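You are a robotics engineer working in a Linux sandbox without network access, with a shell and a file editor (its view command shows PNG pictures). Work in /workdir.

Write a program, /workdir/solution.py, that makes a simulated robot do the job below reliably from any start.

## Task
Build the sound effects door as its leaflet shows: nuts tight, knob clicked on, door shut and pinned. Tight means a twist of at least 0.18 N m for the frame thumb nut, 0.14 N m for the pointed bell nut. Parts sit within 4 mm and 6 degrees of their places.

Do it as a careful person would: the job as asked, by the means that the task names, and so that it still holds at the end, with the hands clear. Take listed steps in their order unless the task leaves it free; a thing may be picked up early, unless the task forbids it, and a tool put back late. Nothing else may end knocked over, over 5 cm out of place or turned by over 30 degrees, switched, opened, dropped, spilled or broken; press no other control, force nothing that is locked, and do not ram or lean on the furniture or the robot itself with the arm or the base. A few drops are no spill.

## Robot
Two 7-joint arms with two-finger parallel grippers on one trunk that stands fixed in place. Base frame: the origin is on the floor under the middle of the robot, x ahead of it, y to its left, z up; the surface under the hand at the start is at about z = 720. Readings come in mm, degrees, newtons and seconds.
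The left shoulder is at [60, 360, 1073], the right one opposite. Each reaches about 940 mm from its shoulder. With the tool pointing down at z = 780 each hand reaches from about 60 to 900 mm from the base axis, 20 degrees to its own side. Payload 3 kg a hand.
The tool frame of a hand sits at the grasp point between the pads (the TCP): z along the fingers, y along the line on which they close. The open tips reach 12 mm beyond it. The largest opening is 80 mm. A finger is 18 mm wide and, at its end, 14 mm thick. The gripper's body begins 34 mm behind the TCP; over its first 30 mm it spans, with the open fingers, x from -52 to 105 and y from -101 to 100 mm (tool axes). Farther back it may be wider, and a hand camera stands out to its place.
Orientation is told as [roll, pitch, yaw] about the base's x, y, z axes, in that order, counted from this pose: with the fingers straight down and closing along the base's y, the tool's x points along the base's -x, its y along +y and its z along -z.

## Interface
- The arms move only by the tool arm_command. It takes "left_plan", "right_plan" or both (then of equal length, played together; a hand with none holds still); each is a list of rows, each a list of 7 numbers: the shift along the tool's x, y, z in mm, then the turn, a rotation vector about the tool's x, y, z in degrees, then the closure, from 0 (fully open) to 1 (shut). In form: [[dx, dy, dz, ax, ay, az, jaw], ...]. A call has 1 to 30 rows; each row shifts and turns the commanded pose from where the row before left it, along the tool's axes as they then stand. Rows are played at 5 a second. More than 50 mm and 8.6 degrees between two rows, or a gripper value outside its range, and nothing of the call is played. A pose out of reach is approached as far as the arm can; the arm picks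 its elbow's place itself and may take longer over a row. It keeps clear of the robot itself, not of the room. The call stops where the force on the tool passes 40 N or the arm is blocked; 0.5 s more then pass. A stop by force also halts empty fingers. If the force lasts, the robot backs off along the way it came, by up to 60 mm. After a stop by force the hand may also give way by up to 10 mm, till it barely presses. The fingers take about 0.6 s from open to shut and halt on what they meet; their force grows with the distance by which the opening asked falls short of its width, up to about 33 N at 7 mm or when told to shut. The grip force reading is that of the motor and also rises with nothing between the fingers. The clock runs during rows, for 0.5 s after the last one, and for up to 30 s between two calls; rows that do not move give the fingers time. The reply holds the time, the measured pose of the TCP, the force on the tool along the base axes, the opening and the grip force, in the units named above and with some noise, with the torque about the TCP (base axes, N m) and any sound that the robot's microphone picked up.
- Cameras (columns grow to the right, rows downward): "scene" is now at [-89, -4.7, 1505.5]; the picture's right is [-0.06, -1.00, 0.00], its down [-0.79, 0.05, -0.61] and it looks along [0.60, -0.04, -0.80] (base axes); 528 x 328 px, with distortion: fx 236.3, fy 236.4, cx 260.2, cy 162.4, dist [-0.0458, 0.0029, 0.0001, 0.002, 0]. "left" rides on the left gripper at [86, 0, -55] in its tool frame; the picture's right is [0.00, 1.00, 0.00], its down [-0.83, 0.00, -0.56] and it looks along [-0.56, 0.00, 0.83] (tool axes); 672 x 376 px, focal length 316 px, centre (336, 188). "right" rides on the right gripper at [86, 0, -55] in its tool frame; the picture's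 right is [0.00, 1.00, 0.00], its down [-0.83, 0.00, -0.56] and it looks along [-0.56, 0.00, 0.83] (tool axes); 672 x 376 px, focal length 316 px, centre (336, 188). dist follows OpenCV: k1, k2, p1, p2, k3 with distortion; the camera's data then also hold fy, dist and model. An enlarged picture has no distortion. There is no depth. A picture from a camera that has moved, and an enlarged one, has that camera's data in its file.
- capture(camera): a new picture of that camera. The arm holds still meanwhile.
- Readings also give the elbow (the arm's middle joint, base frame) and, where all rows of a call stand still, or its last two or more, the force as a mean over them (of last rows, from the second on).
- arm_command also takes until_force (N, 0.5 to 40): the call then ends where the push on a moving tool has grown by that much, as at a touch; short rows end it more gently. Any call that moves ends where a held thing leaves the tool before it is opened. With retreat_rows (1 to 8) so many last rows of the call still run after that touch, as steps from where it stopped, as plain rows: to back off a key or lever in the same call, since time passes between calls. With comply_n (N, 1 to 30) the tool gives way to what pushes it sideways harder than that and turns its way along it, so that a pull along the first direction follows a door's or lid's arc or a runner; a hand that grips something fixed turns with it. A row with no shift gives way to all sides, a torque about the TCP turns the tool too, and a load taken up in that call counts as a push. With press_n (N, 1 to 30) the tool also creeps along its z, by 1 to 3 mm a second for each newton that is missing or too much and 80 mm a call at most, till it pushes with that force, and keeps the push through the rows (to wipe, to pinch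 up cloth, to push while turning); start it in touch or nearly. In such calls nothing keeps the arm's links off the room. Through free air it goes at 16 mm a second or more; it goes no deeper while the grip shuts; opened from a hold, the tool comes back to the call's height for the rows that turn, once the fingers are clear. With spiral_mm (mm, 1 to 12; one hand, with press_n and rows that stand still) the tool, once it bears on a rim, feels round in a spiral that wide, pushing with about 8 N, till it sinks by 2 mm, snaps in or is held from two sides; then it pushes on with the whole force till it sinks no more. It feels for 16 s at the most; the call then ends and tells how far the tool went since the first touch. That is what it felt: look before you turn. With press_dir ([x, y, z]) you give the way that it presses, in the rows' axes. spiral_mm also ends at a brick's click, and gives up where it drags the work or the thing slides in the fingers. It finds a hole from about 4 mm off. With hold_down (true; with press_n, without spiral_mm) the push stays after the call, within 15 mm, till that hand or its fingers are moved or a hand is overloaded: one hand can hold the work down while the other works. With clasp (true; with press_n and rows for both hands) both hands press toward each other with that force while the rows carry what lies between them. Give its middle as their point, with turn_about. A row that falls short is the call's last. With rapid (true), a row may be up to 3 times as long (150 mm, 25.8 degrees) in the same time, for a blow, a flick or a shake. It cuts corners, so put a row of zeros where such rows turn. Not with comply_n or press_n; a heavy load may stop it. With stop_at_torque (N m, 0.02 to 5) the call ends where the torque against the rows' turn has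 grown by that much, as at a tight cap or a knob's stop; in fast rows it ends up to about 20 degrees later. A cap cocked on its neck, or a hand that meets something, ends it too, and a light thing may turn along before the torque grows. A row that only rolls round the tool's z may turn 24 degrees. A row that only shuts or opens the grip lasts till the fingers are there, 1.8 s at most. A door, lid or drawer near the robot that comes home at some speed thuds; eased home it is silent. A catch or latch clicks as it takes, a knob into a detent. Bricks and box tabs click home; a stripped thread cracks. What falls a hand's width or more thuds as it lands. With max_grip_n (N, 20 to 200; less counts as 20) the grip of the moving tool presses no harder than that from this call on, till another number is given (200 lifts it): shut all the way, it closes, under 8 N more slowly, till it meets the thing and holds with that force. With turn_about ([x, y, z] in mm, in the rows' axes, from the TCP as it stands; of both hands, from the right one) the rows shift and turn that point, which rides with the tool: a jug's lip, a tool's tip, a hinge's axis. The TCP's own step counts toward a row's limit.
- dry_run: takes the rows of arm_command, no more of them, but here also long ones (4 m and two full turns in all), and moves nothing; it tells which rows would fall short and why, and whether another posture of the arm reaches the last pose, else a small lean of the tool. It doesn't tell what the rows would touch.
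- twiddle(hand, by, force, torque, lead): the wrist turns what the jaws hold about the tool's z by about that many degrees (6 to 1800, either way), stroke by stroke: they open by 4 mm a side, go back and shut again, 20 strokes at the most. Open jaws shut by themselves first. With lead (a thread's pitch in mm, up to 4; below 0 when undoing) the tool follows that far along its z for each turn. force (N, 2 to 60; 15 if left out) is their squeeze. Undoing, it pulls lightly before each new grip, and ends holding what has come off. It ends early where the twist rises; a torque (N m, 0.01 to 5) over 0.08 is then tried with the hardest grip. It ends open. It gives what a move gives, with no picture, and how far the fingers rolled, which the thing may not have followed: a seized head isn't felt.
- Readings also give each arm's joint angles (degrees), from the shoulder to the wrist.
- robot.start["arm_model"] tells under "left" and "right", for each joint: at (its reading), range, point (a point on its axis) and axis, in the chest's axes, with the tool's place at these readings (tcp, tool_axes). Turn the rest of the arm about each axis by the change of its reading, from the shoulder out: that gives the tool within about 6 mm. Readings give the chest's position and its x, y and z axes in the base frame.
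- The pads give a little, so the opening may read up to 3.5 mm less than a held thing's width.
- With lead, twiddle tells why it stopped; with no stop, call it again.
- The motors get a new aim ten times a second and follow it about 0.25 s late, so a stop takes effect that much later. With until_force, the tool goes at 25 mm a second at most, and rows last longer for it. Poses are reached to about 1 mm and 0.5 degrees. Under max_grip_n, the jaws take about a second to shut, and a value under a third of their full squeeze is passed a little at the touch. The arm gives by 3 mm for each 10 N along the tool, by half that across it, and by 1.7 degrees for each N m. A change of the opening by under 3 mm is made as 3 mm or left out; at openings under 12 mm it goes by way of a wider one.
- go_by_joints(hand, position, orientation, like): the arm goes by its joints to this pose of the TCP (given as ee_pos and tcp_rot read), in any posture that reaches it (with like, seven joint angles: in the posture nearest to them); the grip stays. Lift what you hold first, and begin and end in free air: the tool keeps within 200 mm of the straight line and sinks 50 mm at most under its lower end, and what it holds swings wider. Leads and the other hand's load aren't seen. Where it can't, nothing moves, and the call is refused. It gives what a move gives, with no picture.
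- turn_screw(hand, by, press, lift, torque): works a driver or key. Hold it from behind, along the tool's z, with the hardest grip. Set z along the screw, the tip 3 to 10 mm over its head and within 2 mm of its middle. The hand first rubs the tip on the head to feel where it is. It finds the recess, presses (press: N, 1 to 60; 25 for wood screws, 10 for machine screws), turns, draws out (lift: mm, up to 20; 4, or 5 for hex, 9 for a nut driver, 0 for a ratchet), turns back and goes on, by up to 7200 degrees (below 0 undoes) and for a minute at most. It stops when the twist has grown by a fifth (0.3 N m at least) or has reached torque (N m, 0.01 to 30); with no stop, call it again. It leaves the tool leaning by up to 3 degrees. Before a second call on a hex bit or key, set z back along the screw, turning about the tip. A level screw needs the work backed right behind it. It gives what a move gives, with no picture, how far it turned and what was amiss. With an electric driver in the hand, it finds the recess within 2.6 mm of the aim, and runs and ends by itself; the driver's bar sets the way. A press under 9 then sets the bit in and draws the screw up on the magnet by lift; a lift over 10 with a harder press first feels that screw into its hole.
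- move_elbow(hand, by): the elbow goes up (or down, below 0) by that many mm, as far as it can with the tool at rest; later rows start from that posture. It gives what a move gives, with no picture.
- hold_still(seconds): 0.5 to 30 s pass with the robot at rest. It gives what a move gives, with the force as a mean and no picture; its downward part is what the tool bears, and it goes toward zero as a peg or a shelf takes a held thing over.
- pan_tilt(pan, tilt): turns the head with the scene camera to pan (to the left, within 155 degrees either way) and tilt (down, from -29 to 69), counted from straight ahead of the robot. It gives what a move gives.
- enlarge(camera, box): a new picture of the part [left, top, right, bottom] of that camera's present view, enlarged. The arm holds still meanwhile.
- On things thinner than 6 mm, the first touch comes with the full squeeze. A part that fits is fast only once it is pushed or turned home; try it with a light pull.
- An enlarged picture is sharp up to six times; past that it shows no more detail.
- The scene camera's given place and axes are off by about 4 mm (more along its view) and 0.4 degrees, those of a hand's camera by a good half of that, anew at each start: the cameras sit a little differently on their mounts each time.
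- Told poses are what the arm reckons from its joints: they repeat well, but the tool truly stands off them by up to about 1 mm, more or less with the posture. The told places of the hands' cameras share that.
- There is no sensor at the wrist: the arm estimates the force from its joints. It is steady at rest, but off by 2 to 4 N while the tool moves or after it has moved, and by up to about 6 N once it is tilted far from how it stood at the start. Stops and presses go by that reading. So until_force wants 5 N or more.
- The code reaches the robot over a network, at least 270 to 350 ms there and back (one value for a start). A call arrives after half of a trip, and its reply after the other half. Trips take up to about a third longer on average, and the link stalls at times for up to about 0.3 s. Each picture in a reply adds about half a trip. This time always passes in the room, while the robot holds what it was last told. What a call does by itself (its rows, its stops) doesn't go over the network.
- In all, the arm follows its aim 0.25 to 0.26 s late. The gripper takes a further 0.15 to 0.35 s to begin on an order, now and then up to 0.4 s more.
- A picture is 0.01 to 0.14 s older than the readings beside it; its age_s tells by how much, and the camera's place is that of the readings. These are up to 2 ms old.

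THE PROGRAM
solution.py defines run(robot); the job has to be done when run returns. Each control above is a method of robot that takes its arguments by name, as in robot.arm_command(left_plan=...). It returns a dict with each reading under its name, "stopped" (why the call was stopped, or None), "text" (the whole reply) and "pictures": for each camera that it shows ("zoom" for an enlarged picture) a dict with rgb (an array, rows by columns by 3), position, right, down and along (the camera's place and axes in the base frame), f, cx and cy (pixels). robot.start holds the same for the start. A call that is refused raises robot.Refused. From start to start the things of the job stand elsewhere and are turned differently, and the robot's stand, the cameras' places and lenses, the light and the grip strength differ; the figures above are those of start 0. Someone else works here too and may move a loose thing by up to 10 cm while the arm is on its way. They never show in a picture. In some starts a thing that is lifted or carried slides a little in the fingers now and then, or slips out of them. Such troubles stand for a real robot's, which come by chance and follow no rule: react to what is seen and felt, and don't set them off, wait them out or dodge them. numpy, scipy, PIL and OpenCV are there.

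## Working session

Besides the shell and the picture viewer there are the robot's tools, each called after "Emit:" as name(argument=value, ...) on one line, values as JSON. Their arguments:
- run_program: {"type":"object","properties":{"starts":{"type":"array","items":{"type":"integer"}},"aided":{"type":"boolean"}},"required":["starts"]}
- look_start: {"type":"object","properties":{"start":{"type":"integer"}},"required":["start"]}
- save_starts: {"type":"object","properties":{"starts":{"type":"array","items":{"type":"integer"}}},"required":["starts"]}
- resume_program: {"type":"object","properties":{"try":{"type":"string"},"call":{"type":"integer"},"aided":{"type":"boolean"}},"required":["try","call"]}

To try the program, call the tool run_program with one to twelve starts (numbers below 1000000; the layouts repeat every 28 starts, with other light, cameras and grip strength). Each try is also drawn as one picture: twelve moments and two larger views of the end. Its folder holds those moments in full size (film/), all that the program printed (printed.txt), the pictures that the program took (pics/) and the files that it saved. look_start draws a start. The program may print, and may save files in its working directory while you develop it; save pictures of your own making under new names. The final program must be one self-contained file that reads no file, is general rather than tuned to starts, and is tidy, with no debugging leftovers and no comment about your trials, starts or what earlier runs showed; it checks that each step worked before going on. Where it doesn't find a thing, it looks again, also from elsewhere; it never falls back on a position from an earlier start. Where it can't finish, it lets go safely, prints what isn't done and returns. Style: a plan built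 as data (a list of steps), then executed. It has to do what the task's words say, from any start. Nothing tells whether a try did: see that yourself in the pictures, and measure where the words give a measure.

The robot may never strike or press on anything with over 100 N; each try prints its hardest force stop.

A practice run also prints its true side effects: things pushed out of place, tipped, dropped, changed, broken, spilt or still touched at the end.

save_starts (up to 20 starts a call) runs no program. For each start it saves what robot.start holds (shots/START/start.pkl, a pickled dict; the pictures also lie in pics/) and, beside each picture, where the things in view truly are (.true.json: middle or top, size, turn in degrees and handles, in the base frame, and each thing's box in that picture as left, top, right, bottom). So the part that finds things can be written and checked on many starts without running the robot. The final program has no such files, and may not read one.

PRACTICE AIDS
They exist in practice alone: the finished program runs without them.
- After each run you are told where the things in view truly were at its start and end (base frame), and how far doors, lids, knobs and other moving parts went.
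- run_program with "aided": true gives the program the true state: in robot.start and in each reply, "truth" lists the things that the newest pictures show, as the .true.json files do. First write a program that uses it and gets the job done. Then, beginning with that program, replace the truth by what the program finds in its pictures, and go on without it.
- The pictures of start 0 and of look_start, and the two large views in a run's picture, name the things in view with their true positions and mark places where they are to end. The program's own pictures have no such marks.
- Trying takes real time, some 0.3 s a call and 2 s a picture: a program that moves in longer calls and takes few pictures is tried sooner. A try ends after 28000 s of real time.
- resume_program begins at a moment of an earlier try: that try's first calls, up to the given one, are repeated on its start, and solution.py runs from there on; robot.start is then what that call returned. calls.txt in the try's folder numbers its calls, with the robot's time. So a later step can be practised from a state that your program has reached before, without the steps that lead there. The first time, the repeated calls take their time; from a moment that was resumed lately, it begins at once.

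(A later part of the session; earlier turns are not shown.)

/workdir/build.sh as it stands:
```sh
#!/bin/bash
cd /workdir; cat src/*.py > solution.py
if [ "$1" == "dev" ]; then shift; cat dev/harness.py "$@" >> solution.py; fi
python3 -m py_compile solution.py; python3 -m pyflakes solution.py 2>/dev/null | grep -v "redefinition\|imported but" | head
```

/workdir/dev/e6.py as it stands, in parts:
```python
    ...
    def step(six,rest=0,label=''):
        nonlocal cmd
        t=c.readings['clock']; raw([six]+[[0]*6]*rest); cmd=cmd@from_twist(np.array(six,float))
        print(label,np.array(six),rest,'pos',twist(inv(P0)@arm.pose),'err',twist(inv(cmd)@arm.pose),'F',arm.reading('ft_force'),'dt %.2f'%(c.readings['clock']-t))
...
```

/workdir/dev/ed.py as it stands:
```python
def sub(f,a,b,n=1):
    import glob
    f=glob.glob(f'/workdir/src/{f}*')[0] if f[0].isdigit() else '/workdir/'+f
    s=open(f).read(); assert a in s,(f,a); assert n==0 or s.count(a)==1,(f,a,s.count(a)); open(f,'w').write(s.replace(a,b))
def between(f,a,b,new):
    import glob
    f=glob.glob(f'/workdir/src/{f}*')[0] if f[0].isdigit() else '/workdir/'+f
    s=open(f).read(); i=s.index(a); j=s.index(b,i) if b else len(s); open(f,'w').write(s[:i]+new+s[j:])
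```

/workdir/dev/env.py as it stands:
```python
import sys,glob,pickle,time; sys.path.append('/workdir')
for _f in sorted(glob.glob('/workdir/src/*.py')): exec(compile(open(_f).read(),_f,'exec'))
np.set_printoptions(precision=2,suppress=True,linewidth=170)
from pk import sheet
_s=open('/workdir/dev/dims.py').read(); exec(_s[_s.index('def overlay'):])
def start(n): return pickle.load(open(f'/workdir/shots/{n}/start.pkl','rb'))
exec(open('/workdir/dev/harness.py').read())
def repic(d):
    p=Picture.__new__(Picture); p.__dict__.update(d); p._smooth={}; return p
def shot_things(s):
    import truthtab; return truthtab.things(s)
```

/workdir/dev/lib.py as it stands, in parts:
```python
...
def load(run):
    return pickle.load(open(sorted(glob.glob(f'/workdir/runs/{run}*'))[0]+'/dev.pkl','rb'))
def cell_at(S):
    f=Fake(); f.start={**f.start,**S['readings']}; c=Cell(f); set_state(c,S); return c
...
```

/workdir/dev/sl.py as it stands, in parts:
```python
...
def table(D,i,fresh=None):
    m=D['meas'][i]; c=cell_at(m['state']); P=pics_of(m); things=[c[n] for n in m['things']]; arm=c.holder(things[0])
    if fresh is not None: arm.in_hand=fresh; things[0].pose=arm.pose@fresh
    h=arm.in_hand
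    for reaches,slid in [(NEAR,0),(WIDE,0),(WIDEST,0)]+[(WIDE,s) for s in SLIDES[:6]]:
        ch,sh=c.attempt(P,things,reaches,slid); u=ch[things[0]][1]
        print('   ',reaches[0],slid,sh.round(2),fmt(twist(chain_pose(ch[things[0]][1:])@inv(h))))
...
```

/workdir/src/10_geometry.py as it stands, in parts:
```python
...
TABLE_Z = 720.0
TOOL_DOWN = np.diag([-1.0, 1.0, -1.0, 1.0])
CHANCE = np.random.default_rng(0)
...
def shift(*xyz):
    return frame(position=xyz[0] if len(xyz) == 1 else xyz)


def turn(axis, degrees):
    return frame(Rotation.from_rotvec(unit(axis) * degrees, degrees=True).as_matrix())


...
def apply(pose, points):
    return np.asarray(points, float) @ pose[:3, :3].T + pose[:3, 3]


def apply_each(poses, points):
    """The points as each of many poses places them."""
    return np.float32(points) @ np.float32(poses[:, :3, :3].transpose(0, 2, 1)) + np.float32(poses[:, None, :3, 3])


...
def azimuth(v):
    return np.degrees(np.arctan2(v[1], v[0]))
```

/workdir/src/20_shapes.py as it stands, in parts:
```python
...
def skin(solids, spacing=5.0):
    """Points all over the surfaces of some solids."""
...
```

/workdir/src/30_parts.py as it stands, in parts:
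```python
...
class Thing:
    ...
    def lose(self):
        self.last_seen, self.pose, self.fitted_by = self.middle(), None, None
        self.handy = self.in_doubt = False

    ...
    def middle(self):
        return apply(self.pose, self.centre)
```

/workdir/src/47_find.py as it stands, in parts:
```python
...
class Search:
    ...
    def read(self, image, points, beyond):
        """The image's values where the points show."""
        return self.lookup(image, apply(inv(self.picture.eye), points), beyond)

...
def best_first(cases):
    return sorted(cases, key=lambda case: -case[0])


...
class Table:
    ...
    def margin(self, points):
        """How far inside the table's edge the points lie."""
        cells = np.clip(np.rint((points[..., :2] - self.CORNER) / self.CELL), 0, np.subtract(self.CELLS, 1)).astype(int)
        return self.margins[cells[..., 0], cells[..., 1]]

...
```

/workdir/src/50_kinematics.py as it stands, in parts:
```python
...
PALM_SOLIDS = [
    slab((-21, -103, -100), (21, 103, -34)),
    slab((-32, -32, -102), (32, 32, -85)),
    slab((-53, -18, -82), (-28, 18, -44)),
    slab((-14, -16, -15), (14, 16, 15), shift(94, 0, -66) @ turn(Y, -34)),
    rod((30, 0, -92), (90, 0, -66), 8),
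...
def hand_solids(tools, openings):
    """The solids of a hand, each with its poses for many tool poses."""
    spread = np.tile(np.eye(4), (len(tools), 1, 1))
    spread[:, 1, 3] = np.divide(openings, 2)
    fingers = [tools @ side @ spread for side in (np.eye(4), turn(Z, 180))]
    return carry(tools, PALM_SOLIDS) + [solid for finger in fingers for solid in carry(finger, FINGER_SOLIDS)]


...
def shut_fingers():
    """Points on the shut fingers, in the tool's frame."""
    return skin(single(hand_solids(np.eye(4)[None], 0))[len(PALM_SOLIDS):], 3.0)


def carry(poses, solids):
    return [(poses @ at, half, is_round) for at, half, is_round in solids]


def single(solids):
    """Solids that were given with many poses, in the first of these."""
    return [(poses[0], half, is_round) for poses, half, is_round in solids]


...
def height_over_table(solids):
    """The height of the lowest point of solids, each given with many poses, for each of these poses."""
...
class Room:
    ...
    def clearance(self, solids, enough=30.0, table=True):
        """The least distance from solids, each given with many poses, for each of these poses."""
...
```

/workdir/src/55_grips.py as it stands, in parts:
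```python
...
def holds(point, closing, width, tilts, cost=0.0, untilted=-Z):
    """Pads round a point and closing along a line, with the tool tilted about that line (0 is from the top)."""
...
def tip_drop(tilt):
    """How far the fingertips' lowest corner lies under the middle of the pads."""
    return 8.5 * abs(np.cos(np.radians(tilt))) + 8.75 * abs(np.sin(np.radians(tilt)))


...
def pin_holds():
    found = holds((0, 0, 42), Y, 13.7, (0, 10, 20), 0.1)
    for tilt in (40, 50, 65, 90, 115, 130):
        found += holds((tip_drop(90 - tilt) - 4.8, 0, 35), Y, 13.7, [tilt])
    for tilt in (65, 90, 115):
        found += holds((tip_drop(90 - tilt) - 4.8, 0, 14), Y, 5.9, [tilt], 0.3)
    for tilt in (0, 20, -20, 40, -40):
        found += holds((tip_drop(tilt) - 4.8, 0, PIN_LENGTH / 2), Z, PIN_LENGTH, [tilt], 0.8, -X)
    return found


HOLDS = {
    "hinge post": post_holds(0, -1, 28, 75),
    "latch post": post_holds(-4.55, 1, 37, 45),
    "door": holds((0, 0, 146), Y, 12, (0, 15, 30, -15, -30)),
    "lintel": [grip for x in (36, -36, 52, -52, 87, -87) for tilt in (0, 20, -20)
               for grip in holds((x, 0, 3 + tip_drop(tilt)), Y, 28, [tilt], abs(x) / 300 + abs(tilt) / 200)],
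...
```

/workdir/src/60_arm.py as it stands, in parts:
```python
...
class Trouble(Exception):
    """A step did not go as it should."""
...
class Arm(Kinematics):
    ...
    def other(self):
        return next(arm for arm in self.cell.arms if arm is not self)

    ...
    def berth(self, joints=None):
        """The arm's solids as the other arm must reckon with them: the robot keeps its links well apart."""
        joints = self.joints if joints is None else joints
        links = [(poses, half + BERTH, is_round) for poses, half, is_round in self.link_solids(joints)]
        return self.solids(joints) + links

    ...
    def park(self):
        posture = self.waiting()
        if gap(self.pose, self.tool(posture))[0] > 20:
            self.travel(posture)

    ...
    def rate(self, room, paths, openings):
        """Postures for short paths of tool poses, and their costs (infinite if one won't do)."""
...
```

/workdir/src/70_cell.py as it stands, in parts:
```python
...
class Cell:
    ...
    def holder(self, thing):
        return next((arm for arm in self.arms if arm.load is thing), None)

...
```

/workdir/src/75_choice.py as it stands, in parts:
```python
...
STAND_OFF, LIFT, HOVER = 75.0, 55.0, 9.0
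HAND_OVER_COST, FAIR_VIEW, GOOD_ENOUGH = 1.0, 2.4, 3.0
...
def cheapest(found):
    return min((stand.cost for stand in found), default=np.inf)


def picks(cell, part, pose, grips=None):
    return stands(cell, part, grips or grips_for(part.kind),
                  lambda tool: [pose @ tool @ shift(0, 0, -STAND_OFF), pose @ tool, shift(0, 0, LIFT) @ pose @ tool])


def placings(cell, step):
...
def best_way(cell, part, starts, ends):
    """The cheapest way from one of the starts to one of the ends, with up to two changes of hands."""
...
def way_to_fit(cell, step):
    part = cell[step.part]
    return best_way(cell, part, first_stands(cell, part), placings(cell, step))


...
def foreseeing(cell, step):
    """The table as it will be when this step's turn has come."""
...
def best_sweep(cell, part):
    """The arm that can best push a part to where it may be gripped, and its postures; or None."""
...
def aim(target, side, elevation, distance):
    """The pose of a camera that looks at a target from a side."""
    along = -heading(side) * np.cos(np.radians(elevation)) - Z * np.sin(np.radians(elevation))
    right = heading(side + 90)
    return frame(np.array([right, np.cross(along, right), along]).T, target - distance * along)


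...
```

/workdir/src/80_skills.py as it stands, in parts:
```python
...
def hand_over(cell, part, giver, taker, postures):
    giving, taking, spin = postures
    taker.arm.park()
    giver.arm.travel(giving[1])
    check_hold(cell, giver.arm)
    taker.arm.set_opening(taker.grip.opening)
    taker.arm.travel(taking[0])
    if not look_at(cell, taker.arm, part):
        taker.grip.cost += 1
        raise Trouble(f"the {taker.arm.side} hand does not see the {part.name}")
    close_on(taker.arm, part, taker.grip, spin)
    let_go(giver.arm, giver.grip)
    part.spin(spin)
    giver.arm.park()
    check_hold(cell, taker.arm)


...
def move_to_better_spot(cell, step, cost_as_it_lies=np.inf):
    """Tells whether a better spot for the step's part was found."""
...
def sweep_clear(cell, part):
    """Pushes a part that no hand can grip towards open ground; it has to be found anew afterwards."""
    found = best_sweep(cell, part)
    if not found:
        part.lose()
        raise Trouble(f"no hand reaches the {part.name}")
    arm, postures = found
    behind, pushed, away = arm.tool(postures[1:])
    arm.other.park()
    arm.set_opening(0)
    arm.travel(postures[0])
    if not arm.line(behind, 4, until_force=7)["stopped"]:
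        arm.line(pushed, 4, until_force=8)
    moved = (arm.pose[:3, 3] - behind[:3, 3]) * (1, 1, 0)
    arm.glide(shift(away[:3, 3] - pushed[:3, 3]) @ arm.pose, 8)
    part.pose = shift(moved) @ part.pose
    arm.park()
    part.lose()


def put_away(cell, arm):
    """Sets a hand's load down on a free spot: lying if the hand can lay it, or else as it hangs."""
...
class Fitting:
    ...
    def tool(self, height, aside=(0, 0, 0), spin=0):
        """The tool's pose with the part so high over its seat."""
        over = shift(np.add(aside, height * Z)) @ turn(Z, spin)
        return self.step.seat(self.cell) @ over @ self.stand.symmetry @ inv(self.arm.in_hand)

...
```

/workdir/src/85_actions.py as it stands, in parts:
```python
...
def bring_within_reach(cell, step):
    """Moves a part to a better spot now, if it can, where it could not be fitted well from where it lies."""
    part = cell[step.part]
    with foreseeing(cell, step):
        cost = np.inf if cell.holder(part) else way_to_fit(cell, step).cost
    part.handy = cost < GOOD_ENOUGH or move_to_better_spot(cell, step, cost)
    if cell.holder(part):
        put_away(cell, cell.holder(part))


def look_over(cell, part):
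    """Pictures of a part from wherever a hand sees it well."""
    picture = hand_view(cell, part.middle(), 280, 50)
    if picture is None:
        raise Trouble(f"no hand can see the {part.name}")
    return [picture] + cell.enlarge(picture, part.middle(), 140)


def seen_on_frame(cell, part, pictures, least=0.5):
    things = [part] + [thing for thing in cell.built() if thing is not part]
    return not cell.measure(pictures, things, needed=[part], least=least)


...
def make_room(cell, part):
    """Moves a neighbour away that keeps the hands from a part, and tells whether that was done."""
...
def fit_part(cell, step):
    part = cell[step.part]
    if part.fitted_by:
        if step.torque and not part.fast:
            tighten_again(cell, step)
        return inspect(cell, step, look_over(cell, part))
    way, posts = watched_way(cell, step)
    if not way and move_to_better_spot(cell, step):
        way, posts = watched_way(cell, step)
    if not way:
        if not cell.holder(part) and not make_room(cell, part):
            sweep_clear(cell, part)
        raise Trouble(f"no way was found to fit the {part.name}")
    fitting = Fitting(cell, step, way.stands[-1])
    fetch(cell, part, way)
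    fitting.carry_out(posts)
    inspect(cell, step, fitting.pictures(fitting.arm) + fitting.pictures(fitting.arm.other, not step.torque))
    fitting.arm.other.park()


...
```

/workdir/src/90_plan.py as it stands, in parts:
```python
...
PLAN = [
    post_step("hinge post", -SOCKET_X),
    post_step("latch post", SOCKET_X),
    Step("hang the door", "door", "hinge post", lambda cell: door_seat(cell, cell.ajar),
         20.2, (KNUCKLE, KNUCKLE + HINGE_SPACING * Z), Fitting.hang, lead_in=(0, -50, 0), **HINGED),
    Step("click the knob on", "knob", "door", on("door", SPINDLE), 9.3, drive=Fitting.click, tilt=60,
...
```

```bash
cd /workdir; cat > dev/init_states.py <<'E'
exec(open('/workdir/dev/lib.py').read())
import os,re
best={}
for f in sorted(glob.glob('runs/*/dev.pkl')):
    run,st=map(int,re.findall(r'(\d+)_start(\d+)',f)[0])
    if run in (29,30,31,32,33,34,35,36,66): best[st%28]=f
out={}
for k,f in sorted(best.items()):
    D=pickle.load(open(f,'rb')); S=[s for l,s in D['states'].items()]
    S=min(S,key=lambda s:s['n']); out[k]=S; print(k,f,S['n'],end='; ')
pickle.dump(out,open('dev/init_states.pkl','wb'))
E
OMP_NUM_THREADS=1 python3 dev/init_states.py
cat > dev/margins.py <<'E'
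exec(open('/workdir/dev/lib.py').read())
A=pickle.load(open('dev/init_states.pkl','rb'))
for k in map(int,sys.argv[1:]):
    if k not in A: continue
    S=A[k]; S['ndone']=0; c=cell_at(S); msg=[]
    for st in PLAN:
        if not st.drive: continue
        p=c[st.part]
        if p.pose is None: msg.append(st.part+' None'); continue
        now=picks(c,p,p.pose)
        with foreseeing(c,st):
            later=picks(c,p,p.pose); w=best_way(c,p,later,placings(c,st)).cost
        if cheapest(now)>0.9 or not np.isfinite(w): msg.append(f'{st.part} {p.middle()[:2].round()} now {len(now)}/{cheapest(now):.1f} later {len(later)}/{cheapest(later):.1f} way {w:.1f}')
    print(k,' | '.join(msg),flush=True)
E
(OMP_NUM_THREADS=1 python3 dev/margins.py $(seq 0 13) > /tmp/m1.txt 2>&1 &  OMP_NUM_THREADS=1 python3 dev/margins.py $(seq 14 27) > /tmp/m2.txt 2>&1; wait); echo; cat /tmp/m1.txt /tmp/m2.txt
```

```text
0 runs/035_start140/dev.pkl 64; 1 runs/035_start141/dev.pkl 64; 2 runs/035_start142/dev.pkl 69; 3 runs/035_start143/dev.pkl 113; 4 runs/035_start144/dev.pkl 85; 5 runs/035_start145/dev.pkl 63; 6 runs/035_start146/dev.pkl 64; 7 runs/035_start147/dev.pkl 67; 8 runs/066_start176/dev.pkl 63; 9 runs/066_start177/dev.pkl 64; 10 runs/066_start178/dev.pkl 63; 11 runs/066_start179/dev.pkl 69; 12 runs/066_start180/dev.pkl 70; 13 runs/066_start181/dev.pkl 63; 14 runs/066_start182/dev.pkl 67; 15 runs/066_start183/dev.pkl 72; 16 runs/066_start184/dev.pkl 70; 17 runs/066_start185/dev.pkl 66; 18 runs/066_start186/dev.pkl 63; 19 runs/066_start187/dev.pkl 63; 20 runs/036_start160/dev.pkl 68; 21 runs/036_start161/dev.pkl 63; 22 runs/036_start162/dev.pkl 63; 23 runs/036_start163/dev.pkl 66; 24 runs/029_start24/dev.pkl 53; 25 runs/031_start25/dev.pkl 63; 26 runs/031_start26/dev.pkl 63; 27 runs/031_start27/dev.pkl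 64; 
0 knob [ 714. -123.] now 15/0.1 later 6/0.3 way inf
1 knob [941. 390.] now 5/2.8 later 0/inf way inf | dome [884. 298.] now 6/0.4 later 0/inf way inf
2 
3 
4 pin [908. 264.] now 1/1.5 later 0/inf way inf | dome [768. 114.] now 4/1.6 later 0/inf way inf
5 pin [744.  84.] now 4/0.5 later 0/inf way inf | bell nut [661.  44.] now 12/0.3 later 5/0.4 way inf
6 
7 second nut [823. 102.] now 7/0.3 later 0/inf way inf
8 pin [ 894. -480.] now 0/inf later 0/inf way inf
9 pin [816. 113.] now 8/0.6 later 0/inf way inf
10 knob [ 714. -170.] now 24/0.1 later 13/0.2 way inf | pin [788. -30.] now 3/0.7 later 0/inf way inf
11 second nut [737. 143.] now 6/0.2 later 0/inf way inf
12 dome [842. -66.] now 3/2.4 later 0/inf way inf
13 dome [850.  95.] now 5/0.5 later 0/inf way inf
14 
15 
16 knob [880. 196.] now 13/0.3 later 5/0.9 way inf
17 bell nut [713. -49.] now 16/0.2 later 3/0.4 way inf
18 
19 knob [927. 265.] now 7/1.0 later 5/1.5 way 3.1 | bell nut [736. -54.] now 11/0.6 later 5/0.6 way inf
20 
21 
22 dome [899. 161.] now 4/0.7 later 0/inf way inf
23 pin [666. -80.] now 0/inf later 9/0.3 way 1.2 | dome [892. 169.] now 3/0.8 later 0/inf way inf | bell nut [743.  28.] now 12/0.3 later 0/inf way inf
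24 pin [810. 210.] now 16/0.1 later 0/inf way inf | first nut [734. 209.] now 7/0.1 later 0/inf way inf
25 pin [766.  54.] now 2/1.1 later 0/inf way inf
26 pin [ 569. -192.] now 4/1.0 later 0/inf way inf
27 
```

```bash
cd /workdir; grep -n "score > 0 and" src/47_find.py; grep -n "except Exception" src/95_run.py; cat > /tmp/e.py <<'E'
exec(open('/workdir/dev/ed.py').read())
sub('55',"""    for tilt in (40, 50, 65, 90, 115, 130):
        found += holds((tip_drop(90 - tilt) - 4.8, 0, 35), Y, 13.7, [tilt])
    for tilt in (65, 90, 115):
""","""    for tilt in (40, 50, 65, 77, 90, 103, 110, 117, 130):
        found += holds((tip_drop(90 - tilt) - 4.8, 0, 35 if tilt <= 90 else 33), Y, 13.7, [tilt])
    for tilt in (65, 90, 103, 115):
""")
E
python3 /tmp/e.py; grep -n "PIN_SHANK\b.*=\|PIN_LENGTH.*=" src/*.py | head -3; OMP_NUM_THREADS=1 python3 dev/margins.py 4 8 23 25 26 10 5
cat > dev/far7.py <<'E'
exec(open('/workdir/dev/lib.py').read())
A=pickle.load(open('dev/init_states.pkl','rb'))
for k,name in((8,'pin'),(4,'pin'),(25,'pin'),(12,'dome'),(1,'knob')):
    c=cell_at(A[k]); p=c[name]; t=time.time(); r=best_sweep(c,p)
    print(k,name,p.middle(),[(s.arm.side,round(s.grip.tilt),s.grip.width,round(s.cost,1)) for s in picks(c,p,p.pose)])
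    print('   sweep',r and (r[0].side,(r[0].tool(r[1][2])-r[0].tool(r[1][1]))[:3,3].round()),round(time.time()-t,1))
E
OMP_NUM_THREADS=1 python3 dev/far7.py
```

```text
177:                if score > 0 and not overlaps(thing, pose, in_the_way, 3 + lean):
51:        except Exception as trouble:    # a fit that breaks down on a picture calls for a new look, too
61:        except Exception as trouble:
75:        except Exception as trouble:
src/30_parts.py:15:PIN_SHANK, PIN_LENGTH = 26.1, 42.0
src/80_skills.py:246:        self.arm.line(self.tool(PIN_SHANK - 7.5, aside), 1.5, until_force=8)
src/90_plan.py:63:    Step("pin the door", "pin", "door", on("door", shift(HASP_EYE - PIN_SHANK * Z)), PIN_SHANK, drive=Fitting.bolt,
4 pin [908. 264.] now 1/1.5 later 0/inf way inf | dome [768. 114.] now 4/1.6 later 0/inf way inf
8 pin [ 894. -480.] now 2/1.6 later 0/inf way inf
23 pin [666. -80.] now 0/inf later 12/0.3 way 1.2 | dome [892. 169.] now 3/0.8 later 0/inf way inf | bell nut [743.  28.] now 12/0.3 later 0/inf way inf
25 pin [766.  54.] now 4/1.0 later 0/inf way inf
26 pin [ 569. -192.] now 4/1.0 later 0/inf way inf
10 knob [ 714. -170.] now 24/0.1 later 13/0.2 way inf | pin [788. -30.] now 3/0.7 later 0/inf way inf
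5 pin [744.  84.] now 10/0.5 later 0/inf way inf | bell nut [661.  44.] now 12/0.3 later 5/0.4 way inf
8 pin [ 893.63 -480.06  726.68] [('right', 110, 13.7, np.float64(1.7)), ('right', 110, 13.7, np.float64(1.6))]
   sweep ('right', array([  0., -45.,  -0.])) 2.9
4 pin [907.72 263.83 726.71] [('left', 90, 42.0, np.float64(1.5))]
   sweep ('left', array([ -8., -80.,   0.])) 1.4
25 pin [766.22  53.54 726.66] [('left', 90, 5.9, np.float64(2.9)), ('left', 103, 13.7, np.float64(2.0)), ('left', 110, 13.7, np.float64(1.3)), ('left', 117, 13.7, np.float64(1.0))]
   sweep ('left', array([-53., -60.,   0.])) 1.1
12 dome [841.57 -65.71 729.57] [('right', 14, 50, np.float64(2.8)), ('right', 14, 50, np.float64(2.7)), ('right', 25, 50, np.float64(2.4))]
   sweep ('right', array([ 39., -22.,   0.])) 2.7
1 knob [941.12 389.74 737.81] [('left', 46, 27, np.float64(6.1)), ('left', 45, 27, np.float64(4.1)), ('left', 45, 27, np.float64(2.8)), ('left', 45, 27, np.float64(3.1)), ('left', 53, 27, np.float64(3.5))]
   sweep None 3.0
```

```bash
cd /workdir; cat > /tmp/e.py <<'E'
exec(open('/workdir/dev/ed.py').read())
sub('55',"""    for tilt in (40, 50, 65, 77, 90, 103, 110, 117, 130):
        found += holds((tip_drop(90 - tilt) - 4.8, 0, 35 if tilt <= 90 else 33), Y, 13.7, [tilt])
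""","""    for tilt in (40, 50, 65, 77, 90, 103, 111, 116, 130):
        found += holds((tip_drop(90 - tilt) - 4.8, 0, 35), Y, 13.7, [tilt])
""")
sub('85','''    """Moves a part to a better spot now, if it can, where it could not be fitted well from where it lies."""
    part = cell[step.part]
    with foreseeing(cell, step):
        cost = np.inf if cell.holder(part) else way_to_fit(cell, step).cost
    part.handy = cost < GOOD_ENOUGH or move_to_better_spot(cell, step, cost)
    if cell.holder(part):
        put_away(cell, cell.holder(part))
''','''    """Moves a part to a better spot now, if it can, where it could not be fitted well from where it lies."""
    part = cell[step.part]
    with foreseeing(cell, step):
        cost = np.inf if cell.holder(part) else way_to_fit(cell, step).cost
    part.handy = cost < GOOD_ENOUGH or move_to_better_spot(cell, step, cost)
    if cell.holder(part):
        put_away(cell, cell.holder(part))
    elif not part.handy and not part.swept and stranded(cell, step) and best_sweep(cell, part):
        sweep_clear(cell, part)
        raise Trouble(f"the {part.name} had to be pushed clear")


def stranded(cell, step):
    """Whether no hand could grip a step's part where it lies, neither now nor after any of the steps before."""
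    part = cell[step.part]
    for coming in PLAN[len(cell.done):PLAN.index(step) + 1]:
        with foreseeing(cell, coming):
            if picks(cell, part, part.pose):
                return False
    return True
''')
E
python3 /tmp/e.py; sed -n 129,204p src/30_parts.py; OMP_NUM_THREADS=1 python3 dev/far7.py 2>&1 | grep pin
```

```text
class Thing:
    """A part of the kit, or something that stands beside it."""

    def __init__(self, name, kind):
        self.name, self.kind, self.shape = name, kind, SHAPES[kind]
        self.skin = skin(self.shape.solids, 10.0 if kind == "leaflet" else 4.0)
        self.size, self.centre = np.ptp(self.skin, axis=0).max(), self.skin.mean(axis=0)
        spins = 12 if kind in ROUND else {"lintel": 2, "pin block": 4}.get(kind, 1)
        self.symmetries = np.array([turn(Z, 360 * i / spins) for i in range(spins)])
        self.pose, self.rest = None, LAID_OUT[kind]
        self.last_seen = None
        self.fitted_by = None   # the step in which it was put in its place
        self.handy = False      # whether it lies where it can well be fitted from
        self.fast = False       # whether it has been clicked on or turned tight
        self.in_doubt = False   # whether it has to be set down and looked at anew
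        self.faint = False      # whether it was once missed although it lay where it was thought to

    def body(self):
        """Some points within its painted body."""
        if self.kind == "leaflet":
            page = itertools.product(range(-200, 201, 40), [0], range(8, 190, 30))
            return apply(LEAFLET_PAGE, [(x, y, z) for x, y, z in page if x < 50 or z > 90])
        cores = [(at, np.maximum(half - 1.5, 0.1), is_round) for at, half, is_round in self.shape.solids if half[0] > 5]
        return np.random.default_rng(0).permutation(skin(cores, 3.0))[:60]

    def surround(self, rest):
        """Points round it at which the table shows as it rests on a spot."""
        if self.kind == "leaflet":
            beside = [(x, 0, z) for x in (-222, 222) for z in range(20, 150, 30)]
            return apply(LEAFLET_PAGE, beside + [(x, 0, -12) for x in range(-200, 201, 30)])
        outward = np.array([heading(side) for side in range(0, 360, 15)])
        outline = apply(rest, self.skin) * (1, 1, 0)
        rim = outline[np.argmax(outline @ outward.T, axis=0)] + 8 * outward
        lengths = np.r_[0, np.cumsum(np.linalg.norm(np.roll(rim, -1, axis=0) - rim, axis=1))]
        evenly = np.linspace(0, lengths[-1], 25)[:-1]
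        return np.transpose([np.interp(evenly, lengths, [*axis, axis[0]]) for axis in rim.T])

    def lose(self):
        self.last_seen, self.pose, self.fitted_by = self.middle(), None, None
        self.handy = self.in_doubt = False

    def spot(self):
        """The spot of the table on which it rests."""
        ground = self.pose @ inv(self.rest)
        return on_table(*ground[:2, 3], azimuth(ground[:3, 0]))

    def rest_as_it_is(self):
        """Takes it to be loose, and to rest in its present pose on whatever is under it."""
        if self.kind in ROUND:
            self.pose = self.pose @ turn(Z, azimuth(self.pose[2]))
        self.fitted_by, self.rest = None, inv(on_table(*self.middle()[:2], 0)) @ self.pose

    def spin(self, symmetry):
        """Counts its axes anew; it stays as it is."""
        self.pose, self.rest = self.pose @ symmetry, self.rest @ symmetry

    def yaws(self, rest, step):
        """The turns about the vertical that make a difference to it as it rests."""
        if abs(rest[2, 2]) < 0.99:
            return np.arange(0, 360, step)
        return np.arange(0, 360 / len(self.symmetries), 90 if self.kind in ROUND else step)

    @property
    def firm(self):
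        """Whether it stays where it is when a part falls against it."""
        return self.kind not in RESTS or bool(self.fitted_by)

    def solids(self):
        return self.shape.placed(self.pose)

    def points(self):
        return apply(self.pose, self.skin)

    def middle(self):
        return apply(self.pose, self.centre)
8 pin [ 893.63 -480.06  726.68] [('right', 111, 13.7, np.float64(1.6)), ('right', 111, 13.7, np.float64(1.5))]
4 pin [907.72 263.83 726.71] [('left', 90, 42.0, np.float64(1.5))]
25 pin [766.22  53.54 726.66] [('left', 90, 5.9, np.float64(2.9)), ('left', 103, 13.7, np.float64(2.2)), ('left', 111, 13.7, np.float64(1.3)), ('left', 116, 13.7, np.float64(1.1))]
```

```bash
cd /workdir; cat > /tmp/e.py <<'E'
exec(open('/workdir/dev/ed.py').read())
sub('85','''    elif not part.handy and not part.swept and stranded(cell, step) and best_sweep(cell, part):
        sweep_clear(cell, part)
        raise''','''    elif not part.handy and part.sweeps < 3 and stranded(cell, step) and sweep_clear(cell, part):
        raise''')
sub('85','''        if not cell.holder(part) and not make_room(cell, part):
            sweep_clear(cell, part)
''','''        if not cell.holder(part) and not make_room(cell, part) and not sweep_clear(cell, part):
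            part.lose()
''')
sub('80','''    """Pushes a part that no hand can grip towards open ground; it has to be found anew afterwards."""
    found = best_sweep(cell, part)
    if not found:
        part.lose()
        raise Trouble(f"no hand reaches the {part.name}")
    arm, postures = found
''','''    """Tells whether a part that no hand can grip was pushed towards open ground; it then has to be found anew."""
    found = best_sweep(cell, part)
    if not found:
        return False
    arm, postures = found
    part.sweeps += 1
''')
sub('80','''    arm.park()
    part.lose()

''','''    arm.park()
    part.lose()
    return True

''')
sub('30','''lay where it was thought to
''','''lay where it was thought to
        self.sweeps = 0         # how often it has been pushed over the table
''')
E
python3 /tmp/e.py
cat > dev/nolean.py <<'E'

HOLDS['pin']=[g for g in HOLDS['pin'] if not 95<g.tilt<125]
_fit=fit_part
def _stop(cell,step):
    raise SystemError('enough')
def _persist_stop(robot):
    g=globals(); old=g['persist']
    def p(c,action,st):
        if action is fit_part: raise Trouble('end of test')
        return old(c,action,st)
    g['persist']=p
HOOKS.append(_persist_stop)
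E
./build.sh dev dev/nolean.py; cat dev/fake.py | head -60
```

```text
# python3 dev/fake.py 0 1 2 : kinematic dry run with perfect sight
exec(open('/workdir/dev/lib.py').read())
import inspect as _insp, os
def callers(): 
    f=sys._getframe(); out={}
    while f: out.setdefault(f.f_code.co_name,f.f_locals); f=f.f_back
    return out
class Kin:
    class Refused(Exception): pass
    def __init__(s,n):
        s.start=start(n); s.n=0; s.clock=0; s.R={k:v for k,v in s.start.items() if k not in('pictures','truth')}; s.notes=[]
    def put(s,a,j):
        T=a.tool(j); s.R[a.side+'_ee_pos']=T[:3,3]; s.R[a.side+'_tcp_rot']=told_angles(T); s.R[a.side+'_joint angles']=a.to_reading(j)
    def reply(s,**k): s.n+=1; return {**s.R,'stopped':None,**k}
    def arm_command(s,**kw):
        C=callers(); out={}
        for a in s.cell.arms:
            rows=kw.get(a.side+'_plan')
            if not rows: continue
            T,j=a.pose,a.joints; js=[]
            for r in rows:
                T=T@from_twist(np.array(r[:6])); j2,ok=a.solve(T[None],j[None],10,0.03)
                if not ok[0]: j2,ok=a.solve(T[None],j2,40,0)
                j=j2[0]; js.append(j)
            if gap(a.tool(j),T)[0]>3: out['stopped']='out of reach %.0f'%gap(a.tool(j),T)[0]
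            if 'travel' in C:
                cl=s.cell.room(a.other.solids(a.other.joints)).clearance(a.link_solids(np.array(js)),30).min()
                if cl<8: s.notes.append(f'links {cl:.0f}')
            s.put(a,j); s.R[a.side+'_ee_pos']=T[:3,3]; s.R[a.side+'_tcp_rot']=told_angles(T); jaw=rows[-1][6]
            s.R[a.side+'_grip_width']=80*(1-jaw) if jaw<1 else C['close_on']['grip'].width-1 if 'close_on' in C else a.opening if a.load else 0
        if 'set_down' in C and kw.get('until_force',99)<12: out['stopped']='touch'
        if 'nudge' in C: out['heard']='snap'
        return s.reply(**out)
    def go_by_joints(s,hand,like,**k):
        a=[a for a in s.cell.arms if a.side==hand][0]; s.put(a,a.from_reading(like)); return s.reply()
    def twiddle(s,hand,**k):
        s.R[hand+'_grip_width']=34; return s.reply(stopped='torque asked for')
Arm.capture=lambda a:None
Cell.enlarge=lambda *a:[]
Cell.measure=lambda *a,**k:[]
Cell.overview=lambda c,*a:c.park()
def look_again(c): c.park()
Search=lambda *a:None
_enter=Fitting.enter
Fitting.enter=lambda f,d,force:_enter(f,6 if f.step.torque else max(d,0),force)
def inspect(c,st,p): c[st.part].pose=st.seat(c)
STORED={}
for d in sorted(glob.glob('/workdir/runs/*/dev.pkl')):
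    if int(d.split('/')[-2][:3])>=25: STORED[int(d.split('start')[1].split('/')[0])%28]=d
def find_kit(c):
    c.robot.cell=c; globals()['TRIES']=2; n=c.robot.layout; hull=True
    for name,T in true_poses(shot_things(n)).items(): c[name].pose=T
    if c['pin'].pose is None: c['pin'].pose=on_table(800,330,0)@LAID_OUT['pin']
    f=f'/workdir/dev/tables/{n}.pkl'
    if os.path.exists(f):
        S=pickle.load(open(f,'rb')); keep={k:t.pose for k,t in c.things.items()}; set_state(c,{**S,'arms':[(0.,LENS,None,None,None)]*2})
        for k,t in c.things.items():
            t.rest=LAID_OUT[t.kind]; t.fitted_by=None
            if keep[k] is not None: t.pose=keep[k]
    else: hull_bare(c)
```

Emit:
run_program(starts=[176])

```text
start 176: the program ran to its end; ended at 343 s after 150 calls; force stops 0; side effects: none; picture: runs/067_start176/film.png
truly, at the start (base frame, mm): door plinth middle [591.0, -337.0, 740.0], turned -175.0 degrees; hinge post middle [749.0, -287.0, 741.0], turned -178.0 degrees; latch post middle [347.0, -262.0, 745.0], turned 177.0 degrees; small door middle [421.0, -457.0, 806.0], turned -177.0 degrees; lintel middle [436.0, -226.0, 746.0], turned -94.0 degrees; bell dome middle [783.0, -458.0, 729.0], turned 151.0 degrees; locking pin middle [887.0, -480.0, 727.0], turned 86.0 degrees; china door knob middle [525.0, -228.0, 733.0], turned 78.0 degrees; frame thumb nut middle [826.0, -156.0, 727.0], turned 148.0 degrees; frame thumb nut middle [544.0, -488.0, 727.0], turned 51.0 degrees; pointed bell nut middle [600.0, -159.0, 731.0], turned -99.0 degrees; slotted door rest middle [423.0, -468.0, 732.0], turned -177.0 degrees; door leaflet middle [629.0, -644.0, 853.0], turned -176.0 degrees; pin block middle [690.0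, -475.0, 735.0], turned -180.0 degrees
truly, at the end (base frame, mm): door plinth middle [591.0, -337.0, 740.0], turned -175.0 degrees; hinge post middle [749.0, -287.0, 741.0], turned -178.0 degrees; latch post middle [347.0, -262.0, 745.0], turned 177.0 degrees; small door middle [421.0, -457.0, 806.0], turned -177.0 degrees; lintel middle [436.0, -226.0, 746.0], turned -94.0 degrees; bell dome middle [783.0, -458.0, 729.0], turned 151.0 degrees; locking pin middle [894.0, -516.0, 727.0], turned 105.0 degrees; china door knob middle [525.0, -228.0, 733.0], turned 78.0 degrees; frame thumb nut middle [826.0, -156.0, 727.0], turned 148.0 degrees; frame thumb nut middle [515.0, -150.0, 727.0], turned 171.0 degrees; pointed bell nut middle [600.0, -159.0, 731.0], turned -99.0 degrees; slotted door rest middle [423.0, -468.0, 732.0], turned -177.0 degrees; door leaflet middle [629.0, -644.0, 853.0], turned -176.0 degrees
[69] Trouble with the step 'pin the door': the pin had to be pushed clear.
[102] Trouble with the step 'pin the door': the pin had to be pushed clear.
[149] Stopping: end of test.
[150] Not done: stand the hinge post in its socket; stand the latch post in its socket; hang the door; click the knob on; shut the door; pin the door;
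```

```bash
cd /workdir; cut -c1-200 runs/067_start176/log.txt | tail -42
```

```text
  [12] f5 scene leaflet 0.76/0.58 [634.6 -657.2 844.9] 
  [12] f6 scene pin block 0.99/0.00 [695.0 -469.4 734.8] 
  [12] f7 scene first nut 0.96/0.80 [548.5 -484.0 727.7] 
  [12] f8 scene second nut 0.80/0.37 [827.4 -148.8 727.7] 
  [12] f9 scene bell nut 1.00/0.74 [602.1 -153.4 731.3] 
  [12] f10 scene pin 0.83/0.71 [897.7 -472.2 726.9] 
  [12] f11 scene dome 0.89/0.20 [786.9 -450.6 729.7] 
  [12] f12 scene knob 0.91/0.50 [527.8 -223.5 737.4] 
  [14] f13 right plinth 0.99/0.66 [589.1 -337.8 742.9] 
  [40] f14 scene plinth 0.96/0.80 [594.9 -332.2 740.6] 
  [42] f15 right first nut 0.96/0.00 [543.3 -488.0 727.8] 
  [44] f16 right second nut 0.99/0.00 [827.3 -157.5 727.8] 
  [46] f17 right bell nut 0.94/0.00 [600.7 -158.4 731.3] 
  [48] f18 right pin 0.97/0.67 [893.6 -480.5 726.7] 
  [50] f19 right dome 0.96/0.00 [783.0 -457.7 729.6] 
  [52] f20 right knob 1.00/0.00 [525.8 -228.0 737.5] 
  [63] m0 s1 plinth 0.96 
lenses [-0.3 -0.3 -2.4 -0.1 0.0 -0.1] [-0.2 -0.6 3.3 -0.3 0.0 -0.2] [-2.1 -1.7 -7.8 -0.5 0.4 0.3] clutter 2586
  [67] arm_command right F=[1.3, 4.3, 4.0] z=740.2 w=0.0 stopped=
[69] Trouble with the step 'pin the door': the pin had to be pushed clear.
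== recover 69 call 69 t=173 cpu=53 mem=240
  [79] m1 s1 plinth 0.96 
  [89] f42 scene pin 0.87/0.44 [887.3 -512.4 728.0] 
  [92] f43 right pin 0.94/0.68 [887.8 -513.5 727.6] 
  [95] f44 right pin 0.94/0.71 [886.5 -514.3 725.7] 
  [96] x0 EXAMINE pin 0.89 rest [888.0 -513.4 727.0] up [1. 0. 0.] | rival 0.44 rest [893.6 -515.5 735.0] up [-0. -0. -1.] | true  2s
[102] Trouble with the step 'pin the door': the pin had to be pushed clear.
== recover 102 call 102 t=232 cpu=66 mem=247
  [112] m2 s1 plinth 0.97 
  [122] f55 scene pin 0.83/0.52 [900.3 -514.2 727.0] 
  [125] f56 right pin 0.98/0.68 [899.3 -515.0 728.1] 
  [128] f57 right pin 0.97/0.64 [899.2 -515.1 726.6] 
  [129] x1 EXAMINE pin 0.95 rest [899.8 -515.0 726.9] up [ 1. -0. -0.] | rival 0.42 rest [904.6 -513.7 734.6] up [-0. -0. -1.] | true  2s
  fetch first nut r25 0.6
  [134] m3 r2 first nut 0.94 
  [140] m4 r2 first nut* 0.94 
  [143] m5 r2 first nut* 0.97 
  [145] arm_command right F=[-0.4, 2.6, 0.9] z=738.5 w=24.1 stopped=stopped in row 8 (right hand): the force on the tool changed by as much as was asked; the commanded pose now l
  [149] m6 r2 first nut 0.96 
[149] Stopping: end of test.
[150] Not done: stand the hinge post in its socket; stand the latch post in its socket; hang the door; click the knob on; shut the door; pin the door; lay the lintel on the posts; tighten a thumb nut 
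== end call 150 t=343 cpu=106 mem=272
```

View /workdir/runs/067_start176/film.png

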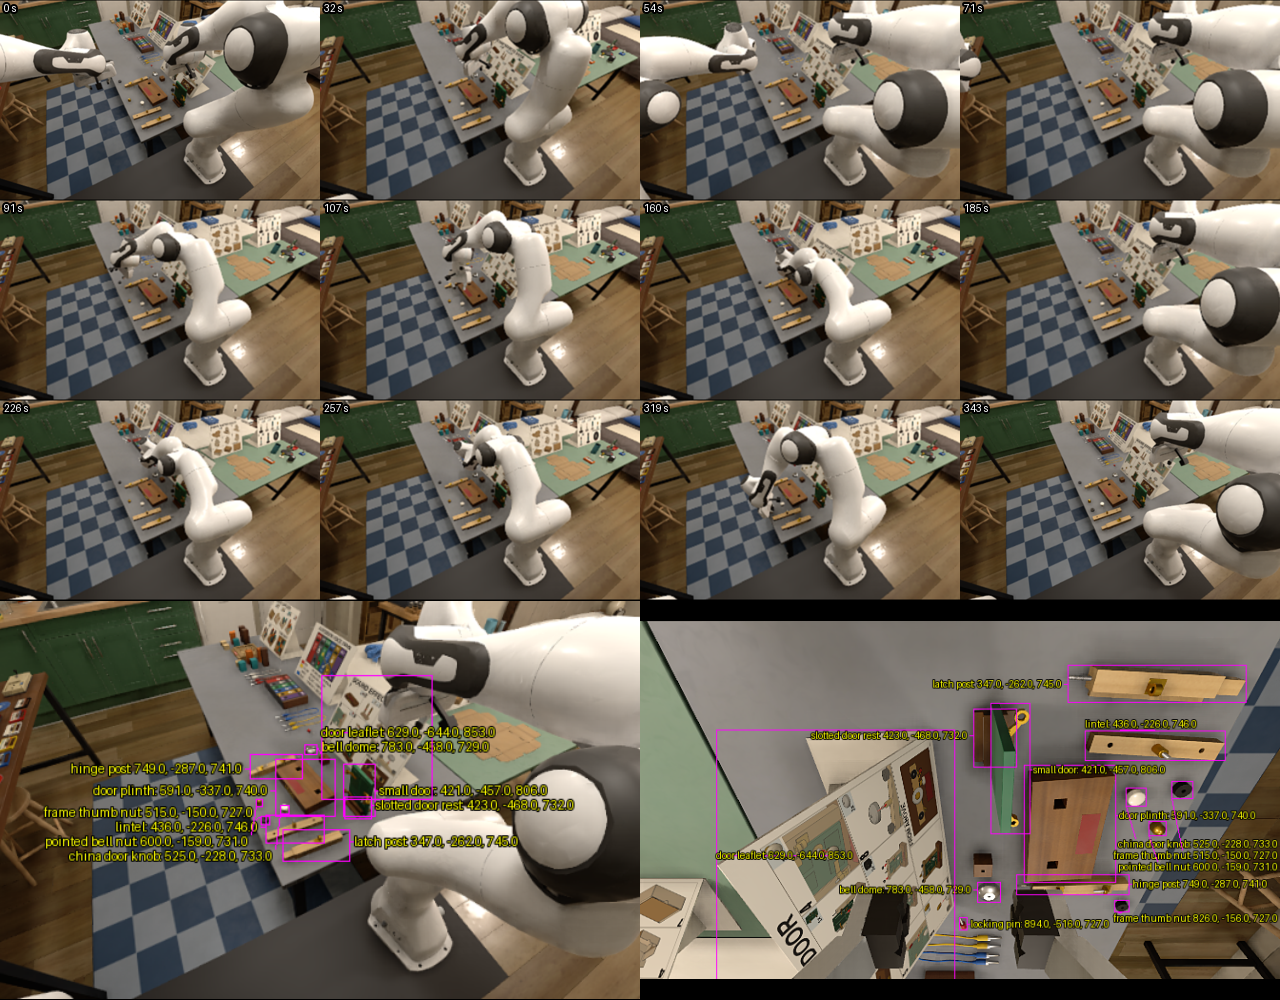

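```bash
cd /workdir; cat > /tmp/e.py <<'E'
exec(open('/workdir/dev/ed.py').read())
between('75','def sweep_paths(','def aim(','''def pushes(cell, part, length):
    """The directions in which a part can slide so far, with their costs: it should end where a hand can grip it."""
    room, found = cell.room(without=[part]), []
    for push in (heading(side) for side in CHANCE.uniform(0, 30) + np.arange(0, 360, 30)):
        slides = np.array([shift(gone * push + 3 * Z) @ part.pose for gone in np.linspace(0, length, 8)[1:]])
        goal = part.middle() + length * push
        if room.clearance(carry(slides, part.shape.solids), 3, False).min() >= 2 and cell.table.margin(goal) >= 60:
            cost = np.hypot(goal[0] - 480, goal[1] / 2) / 40 - min(room.tree.query(goal)[0], 120) / 30
            found.append((push, cost + min(cheapest(picks(cell, part, shift(length * push) @ part.pose)), 8)))
    return found


def sweep_paths(part, directions, outward, length):
    """Paths of shut fingertips that come down behind a part and push it along, with their costs."""
    points, middle = part.points(), part.middle()
    low, high = points[:, 2].min(), points[:, 2].max() + 4
    leans = itertools.product((5, 20, 30, 40, 50), range(-72, 73, 18), (0, 90, 180, 270))
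    turns = [turn(Z, outward + aside) @ turn(Y, -tilt) @ TOOL_DOWN @ turn(Z, roll) for tilt, aside, roll in leans]
    tools = np.array([shift(*middle[:2], low + 4 - apply(turned, shut_fingers())[:, 2].min()) @ turned
                      for turned in turns])
    tools = tools[TABLE_Z + height_over_table(carry(tools, PALM_SOLIDS)) > min(high, low + 12)]
    hand = skin(single(hand_solids(np.eye(4)[None], 0)), 4.0)
    for push, cost in directions:
        moves = LIFT * Z, 0 * Z, length * push, (length - 8) * push + LIFT * Z
        for tool, touching in zip(tools, apply_each(tools, hand)):
            touching, across = touching[touching[:, 2] < high], np.cross(Z, push)
            ahead = points[np.abs((points - middle) @ across) < np.abs((touching - middle) @ across).max() + 5]
            behind = shift(((ahead @ push).min() - (touching @ push).max() - 6) * push) @ tool
            yield [shift(move) @ behind for move in moves], cost + np.linalg.norm(behind[:2, 3] - middle[:2]) / 50


def best_sweep(cell, part):
    """The arm that can best push a part to where it may be gripped, and its postures; or None."""
    cases = []
    for length in (80, 45):
        directions = pushes(cell, part, length)
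        for arm in cell.arms:
            room = cell.room(arm.other.berth(arm.other.parked), without=[part])
            found = list(sweep_paths(part, directions, azimuth(part.middle() - arm.shoulder), length))
            if found:
                postures, rated = arm.rate(room, np.array([path for path, _ in found]), 0)
                rated += [cost for _, cost in found]
                cases += [(-rated[i], arm, postures[i]) for i in np.flatnonzero(np.isfinite(rated))]
    return best_first(cases)[0][1:] if cases else None


''')
E
python3 /tmp/e.py; OMP_NUM_THREADS=1 python3 dev/far7.py 2>&1; cat dev/far3.py | head -30; cat dev/far4.py | head -30
```

```text
8 pin [ 893.63 -480.06  726.68] [('right', 111, 13.7, np.float64(1.6)), ('right', 111, 13.7, np.float64(1.5))]
   sweep ('right', array([17., 42.,  0.])) 6.6
4 pin [907.72 263.83 726.71] [('left', 90, 42.0, np.float64(1.5))]
   sweep ('left', array([-2., 80., -0.])) 7.7
25 pin [766.22  53.54 726.66] [('left', 90, 5.9, np.float64(2.9)), ('left', 103, 13.7, np.float64(2.2)), ('left', 111, 13.7, np.float64(1.3)), ('left', 116, 13.7, np.float64(1.1))]
   sweep ('left', array([-47., -65.,   0.])) 6.8
12 dome [841.57 -65.71 729.57] [('right', 14, 50, np.float64(2.8)), ('right', 14, 50, np.float64(2.7)), ('right', 25, 50, np.float64(2.4))]
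   sweep ('right', array([-17.,  42.,   0.])) 9.4
1 knob [941.12 389.74 737.81] [('left', 46, 27, np.float64(6.1)), ('left', 45, 27, np.float64(4.1)), ('left', 45, 27, np.float64(2.8)), ('left', 45, 27, np.float64(3.1)), ('left', 53, 27, np.float64(3.5))]
   sweep None 11.5
exec(open('/workdir/dev/lib.py').read())
S=pickle.load(open('dev/S24.pkl','rb')); c=cell_at(S); pin=c['pin']; pin.rest=RESTS['pin'][0]
def chain(x,y,yaw):
    pin.pose=on_table(x,y,yaw)@pin.rest; out=[]
    for k in range(4):
        if picks(c,pin,pin.pose): return out+['PICK']
        f=best_sweep(c,pin)
        if not f: return out+['NONE']
        T=f[0].tool(f[1]); m=(T[2]-T[1])[:3,3]; pin.pose=shift(m-6*unit(m))@pin.pose; out.append('%s%.0f@%.0f'%(f[0].side[0],np.linalg.norm(m),azimuth(m)))
    return out
t0=time.time(); print(chain(883,133,-43),chain(883,133,137),time.time()-t0)
rng=np.random.default_rng(0); n=0
while n<36:
    x,y=rng.uniform(700,950),rng.uniform(-50,450); yaw=rng.uniform(0,360); pin.pose=on_table(x,y,yaw)@pin.rest
    if c.room(without=[pin]).tree.query(pin.points())[0].min()<3 or apply(inv(c['leaflet'].pose),pin.middle())[1]>-100 and abs(apply(inv(c['leaflet'].pose),pin.middle())[0])<215: continue
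    n+=1; print('(%.0f,%.0f)'%(x,y),*chain(x,y,yaw),end=' | ')
print(time.time()-t0)
exec(open('/workdir/dev/lib.py').read())
S=pickle.load(open('dev/S24.pkl','rb')); c=cell_at(S); pin=c['pin']; pin.rest=RESTS['pin'][0]
rng=np.random.default_rng(0); n=0; cases=[(883,133,-43)]
while n<36:
    x,y=rng.uniform(700,950),rng.uniform(-50,450); yaw=rng.uniform(0,360); pin.pose=on_table(x,y,yaw)@pin.rest
    if c.room(without=[pin]).tree.query(pin.points())[0].min()<3 or apply(inv(c['leaflet'].pose),pin.middle())[1]>-100 and abs(apply(inv(c['leaflet'].pose),pin.middle())[0])<215: continue
    n+=1; cases.append((x,y,yaw))
for x,y,yaw in cases:
    pin.pose=on_table(x,y,yaw)@pin.rest; EASY_POSTURE[2]=0
    if picks(c,pin,pin.pose): continue
    out=[]
    for sw in (-120,-70,-35,35,70,120):
        EASY_POSTURE[2]=sw; P=picks(c,pin,pin.pose)
        if P: s=min(P,key=lambda s:s.cost); out.append('%d:%s %.1f j3=%.0f'%(sw,s.arm.side[0],s.cost,s.postures[1][2]))
        elif abs(sw)==70 and best_sweep(c,pin): out.append('%d:sweep'%sw)
    print('(%.0f,%.0f)'%(x,y),*out,sep='  ')
```

```bash
cd /workdir; ./build.sh; awk 'length>120{print FILENAME": "FNR}' solution.py; cat > dev/unused.py <<'E'
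import ast,re,collections
s=open('/workdir/solution.py').read(); t=ast.parse(s)
words=collections.Counter(re.findall(r'[A-Za-z_]\w*',s))
defs=set()
for n in ast.walk(t):
    if isinstance(n,(ast.FunctionDef,ast.ClassDef)): defs.add(n.name)
    if isinstance(n,ast.Name) and isinstance(n.ctx,ast.Store): defs.add(n.id)
    if isinstance(n,ast.Attribute) and isinstance(n.ctx,ast.Store): defs.add(n.attr)
    if isinstance(n,ast.alias): defs.add(n.asname or n.name)
print('once:',[d for d in defs if words[d]==1])
for f in ast.walk(t):
    if isinstance(f,ast.FunctionDef):
        loads={n.id for n in ast.walk(f) if isinstance(n,ast.Name) and isinstance(n.ctx,ast.Load)}
        un=[a.arg for a in f.args.args if a.arg not in loads and a.arg!='self']+[n.id for n in ast.walk(f) if isinstance(n,ast.Name) and isinstance(n.ctx,ast.Store) and n.id not in loads and n.id!='_']
        if un: print(f.name,un)
E
python3 dev/unused.py; (OMP_NUM_THREADS=1 timeout 500 python3 dev/fake.py 8 > /tmp/f1.txt 2>&1 & OMP_NUM_THREADS=1 timeout 500 python3 dev/fake.py 25 > /tmp/f2.txt 2>&1; wait); tail -5 /tmp/f1.txt /tmp/f2.txt | cut -c1-700
```

```text
once: ['__getitem__']
shut_door ['step']
tail: option used in invalid context -- 5
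```

```bash
cd /workdir; for f in /tmp/f1.txt /tmp/f2.txt; do tail -n 6 $f | cut -c1-800; done; grep -c "development harness" solution.py; wc -l solution.py; cp solution.py sol_clean_l.py; rm -rf src_bak_l; cp -r src src_bak_l; df -h /workdir | tail -n 1
```

```text
8 MOVE pin r111 1.9 | MOVE secon r25 0.7 | hinge r135@-19>l90@75>r45@153 3.7 | !! 'have the dome centred under its nut': no hand can see the dome. | !! 'have the dome centred under its nut': no hand can see the dome. | !! Stopping: the step 'have the dome centred under its nut' is given up. | !! Not done: have the dome centred under its nut. 97s
25 MOVE pin l116 1.4 | hinge l90@-17>r105@150>l90@75 2.9 | latch l90@45>r45@153 1.3 | !! 'have the dome centred under its nut': no hand can see the dome. | !! 'have the dome centred under its nut': no hand can see the dome. | !! Stopping: the step 'have the dome centred under its nut' is given up. | !! Not done: have the dome centred under its nut. 81s
0
2939 solution.py
/dev/vda        252G  5.7G   76G   8% /
```

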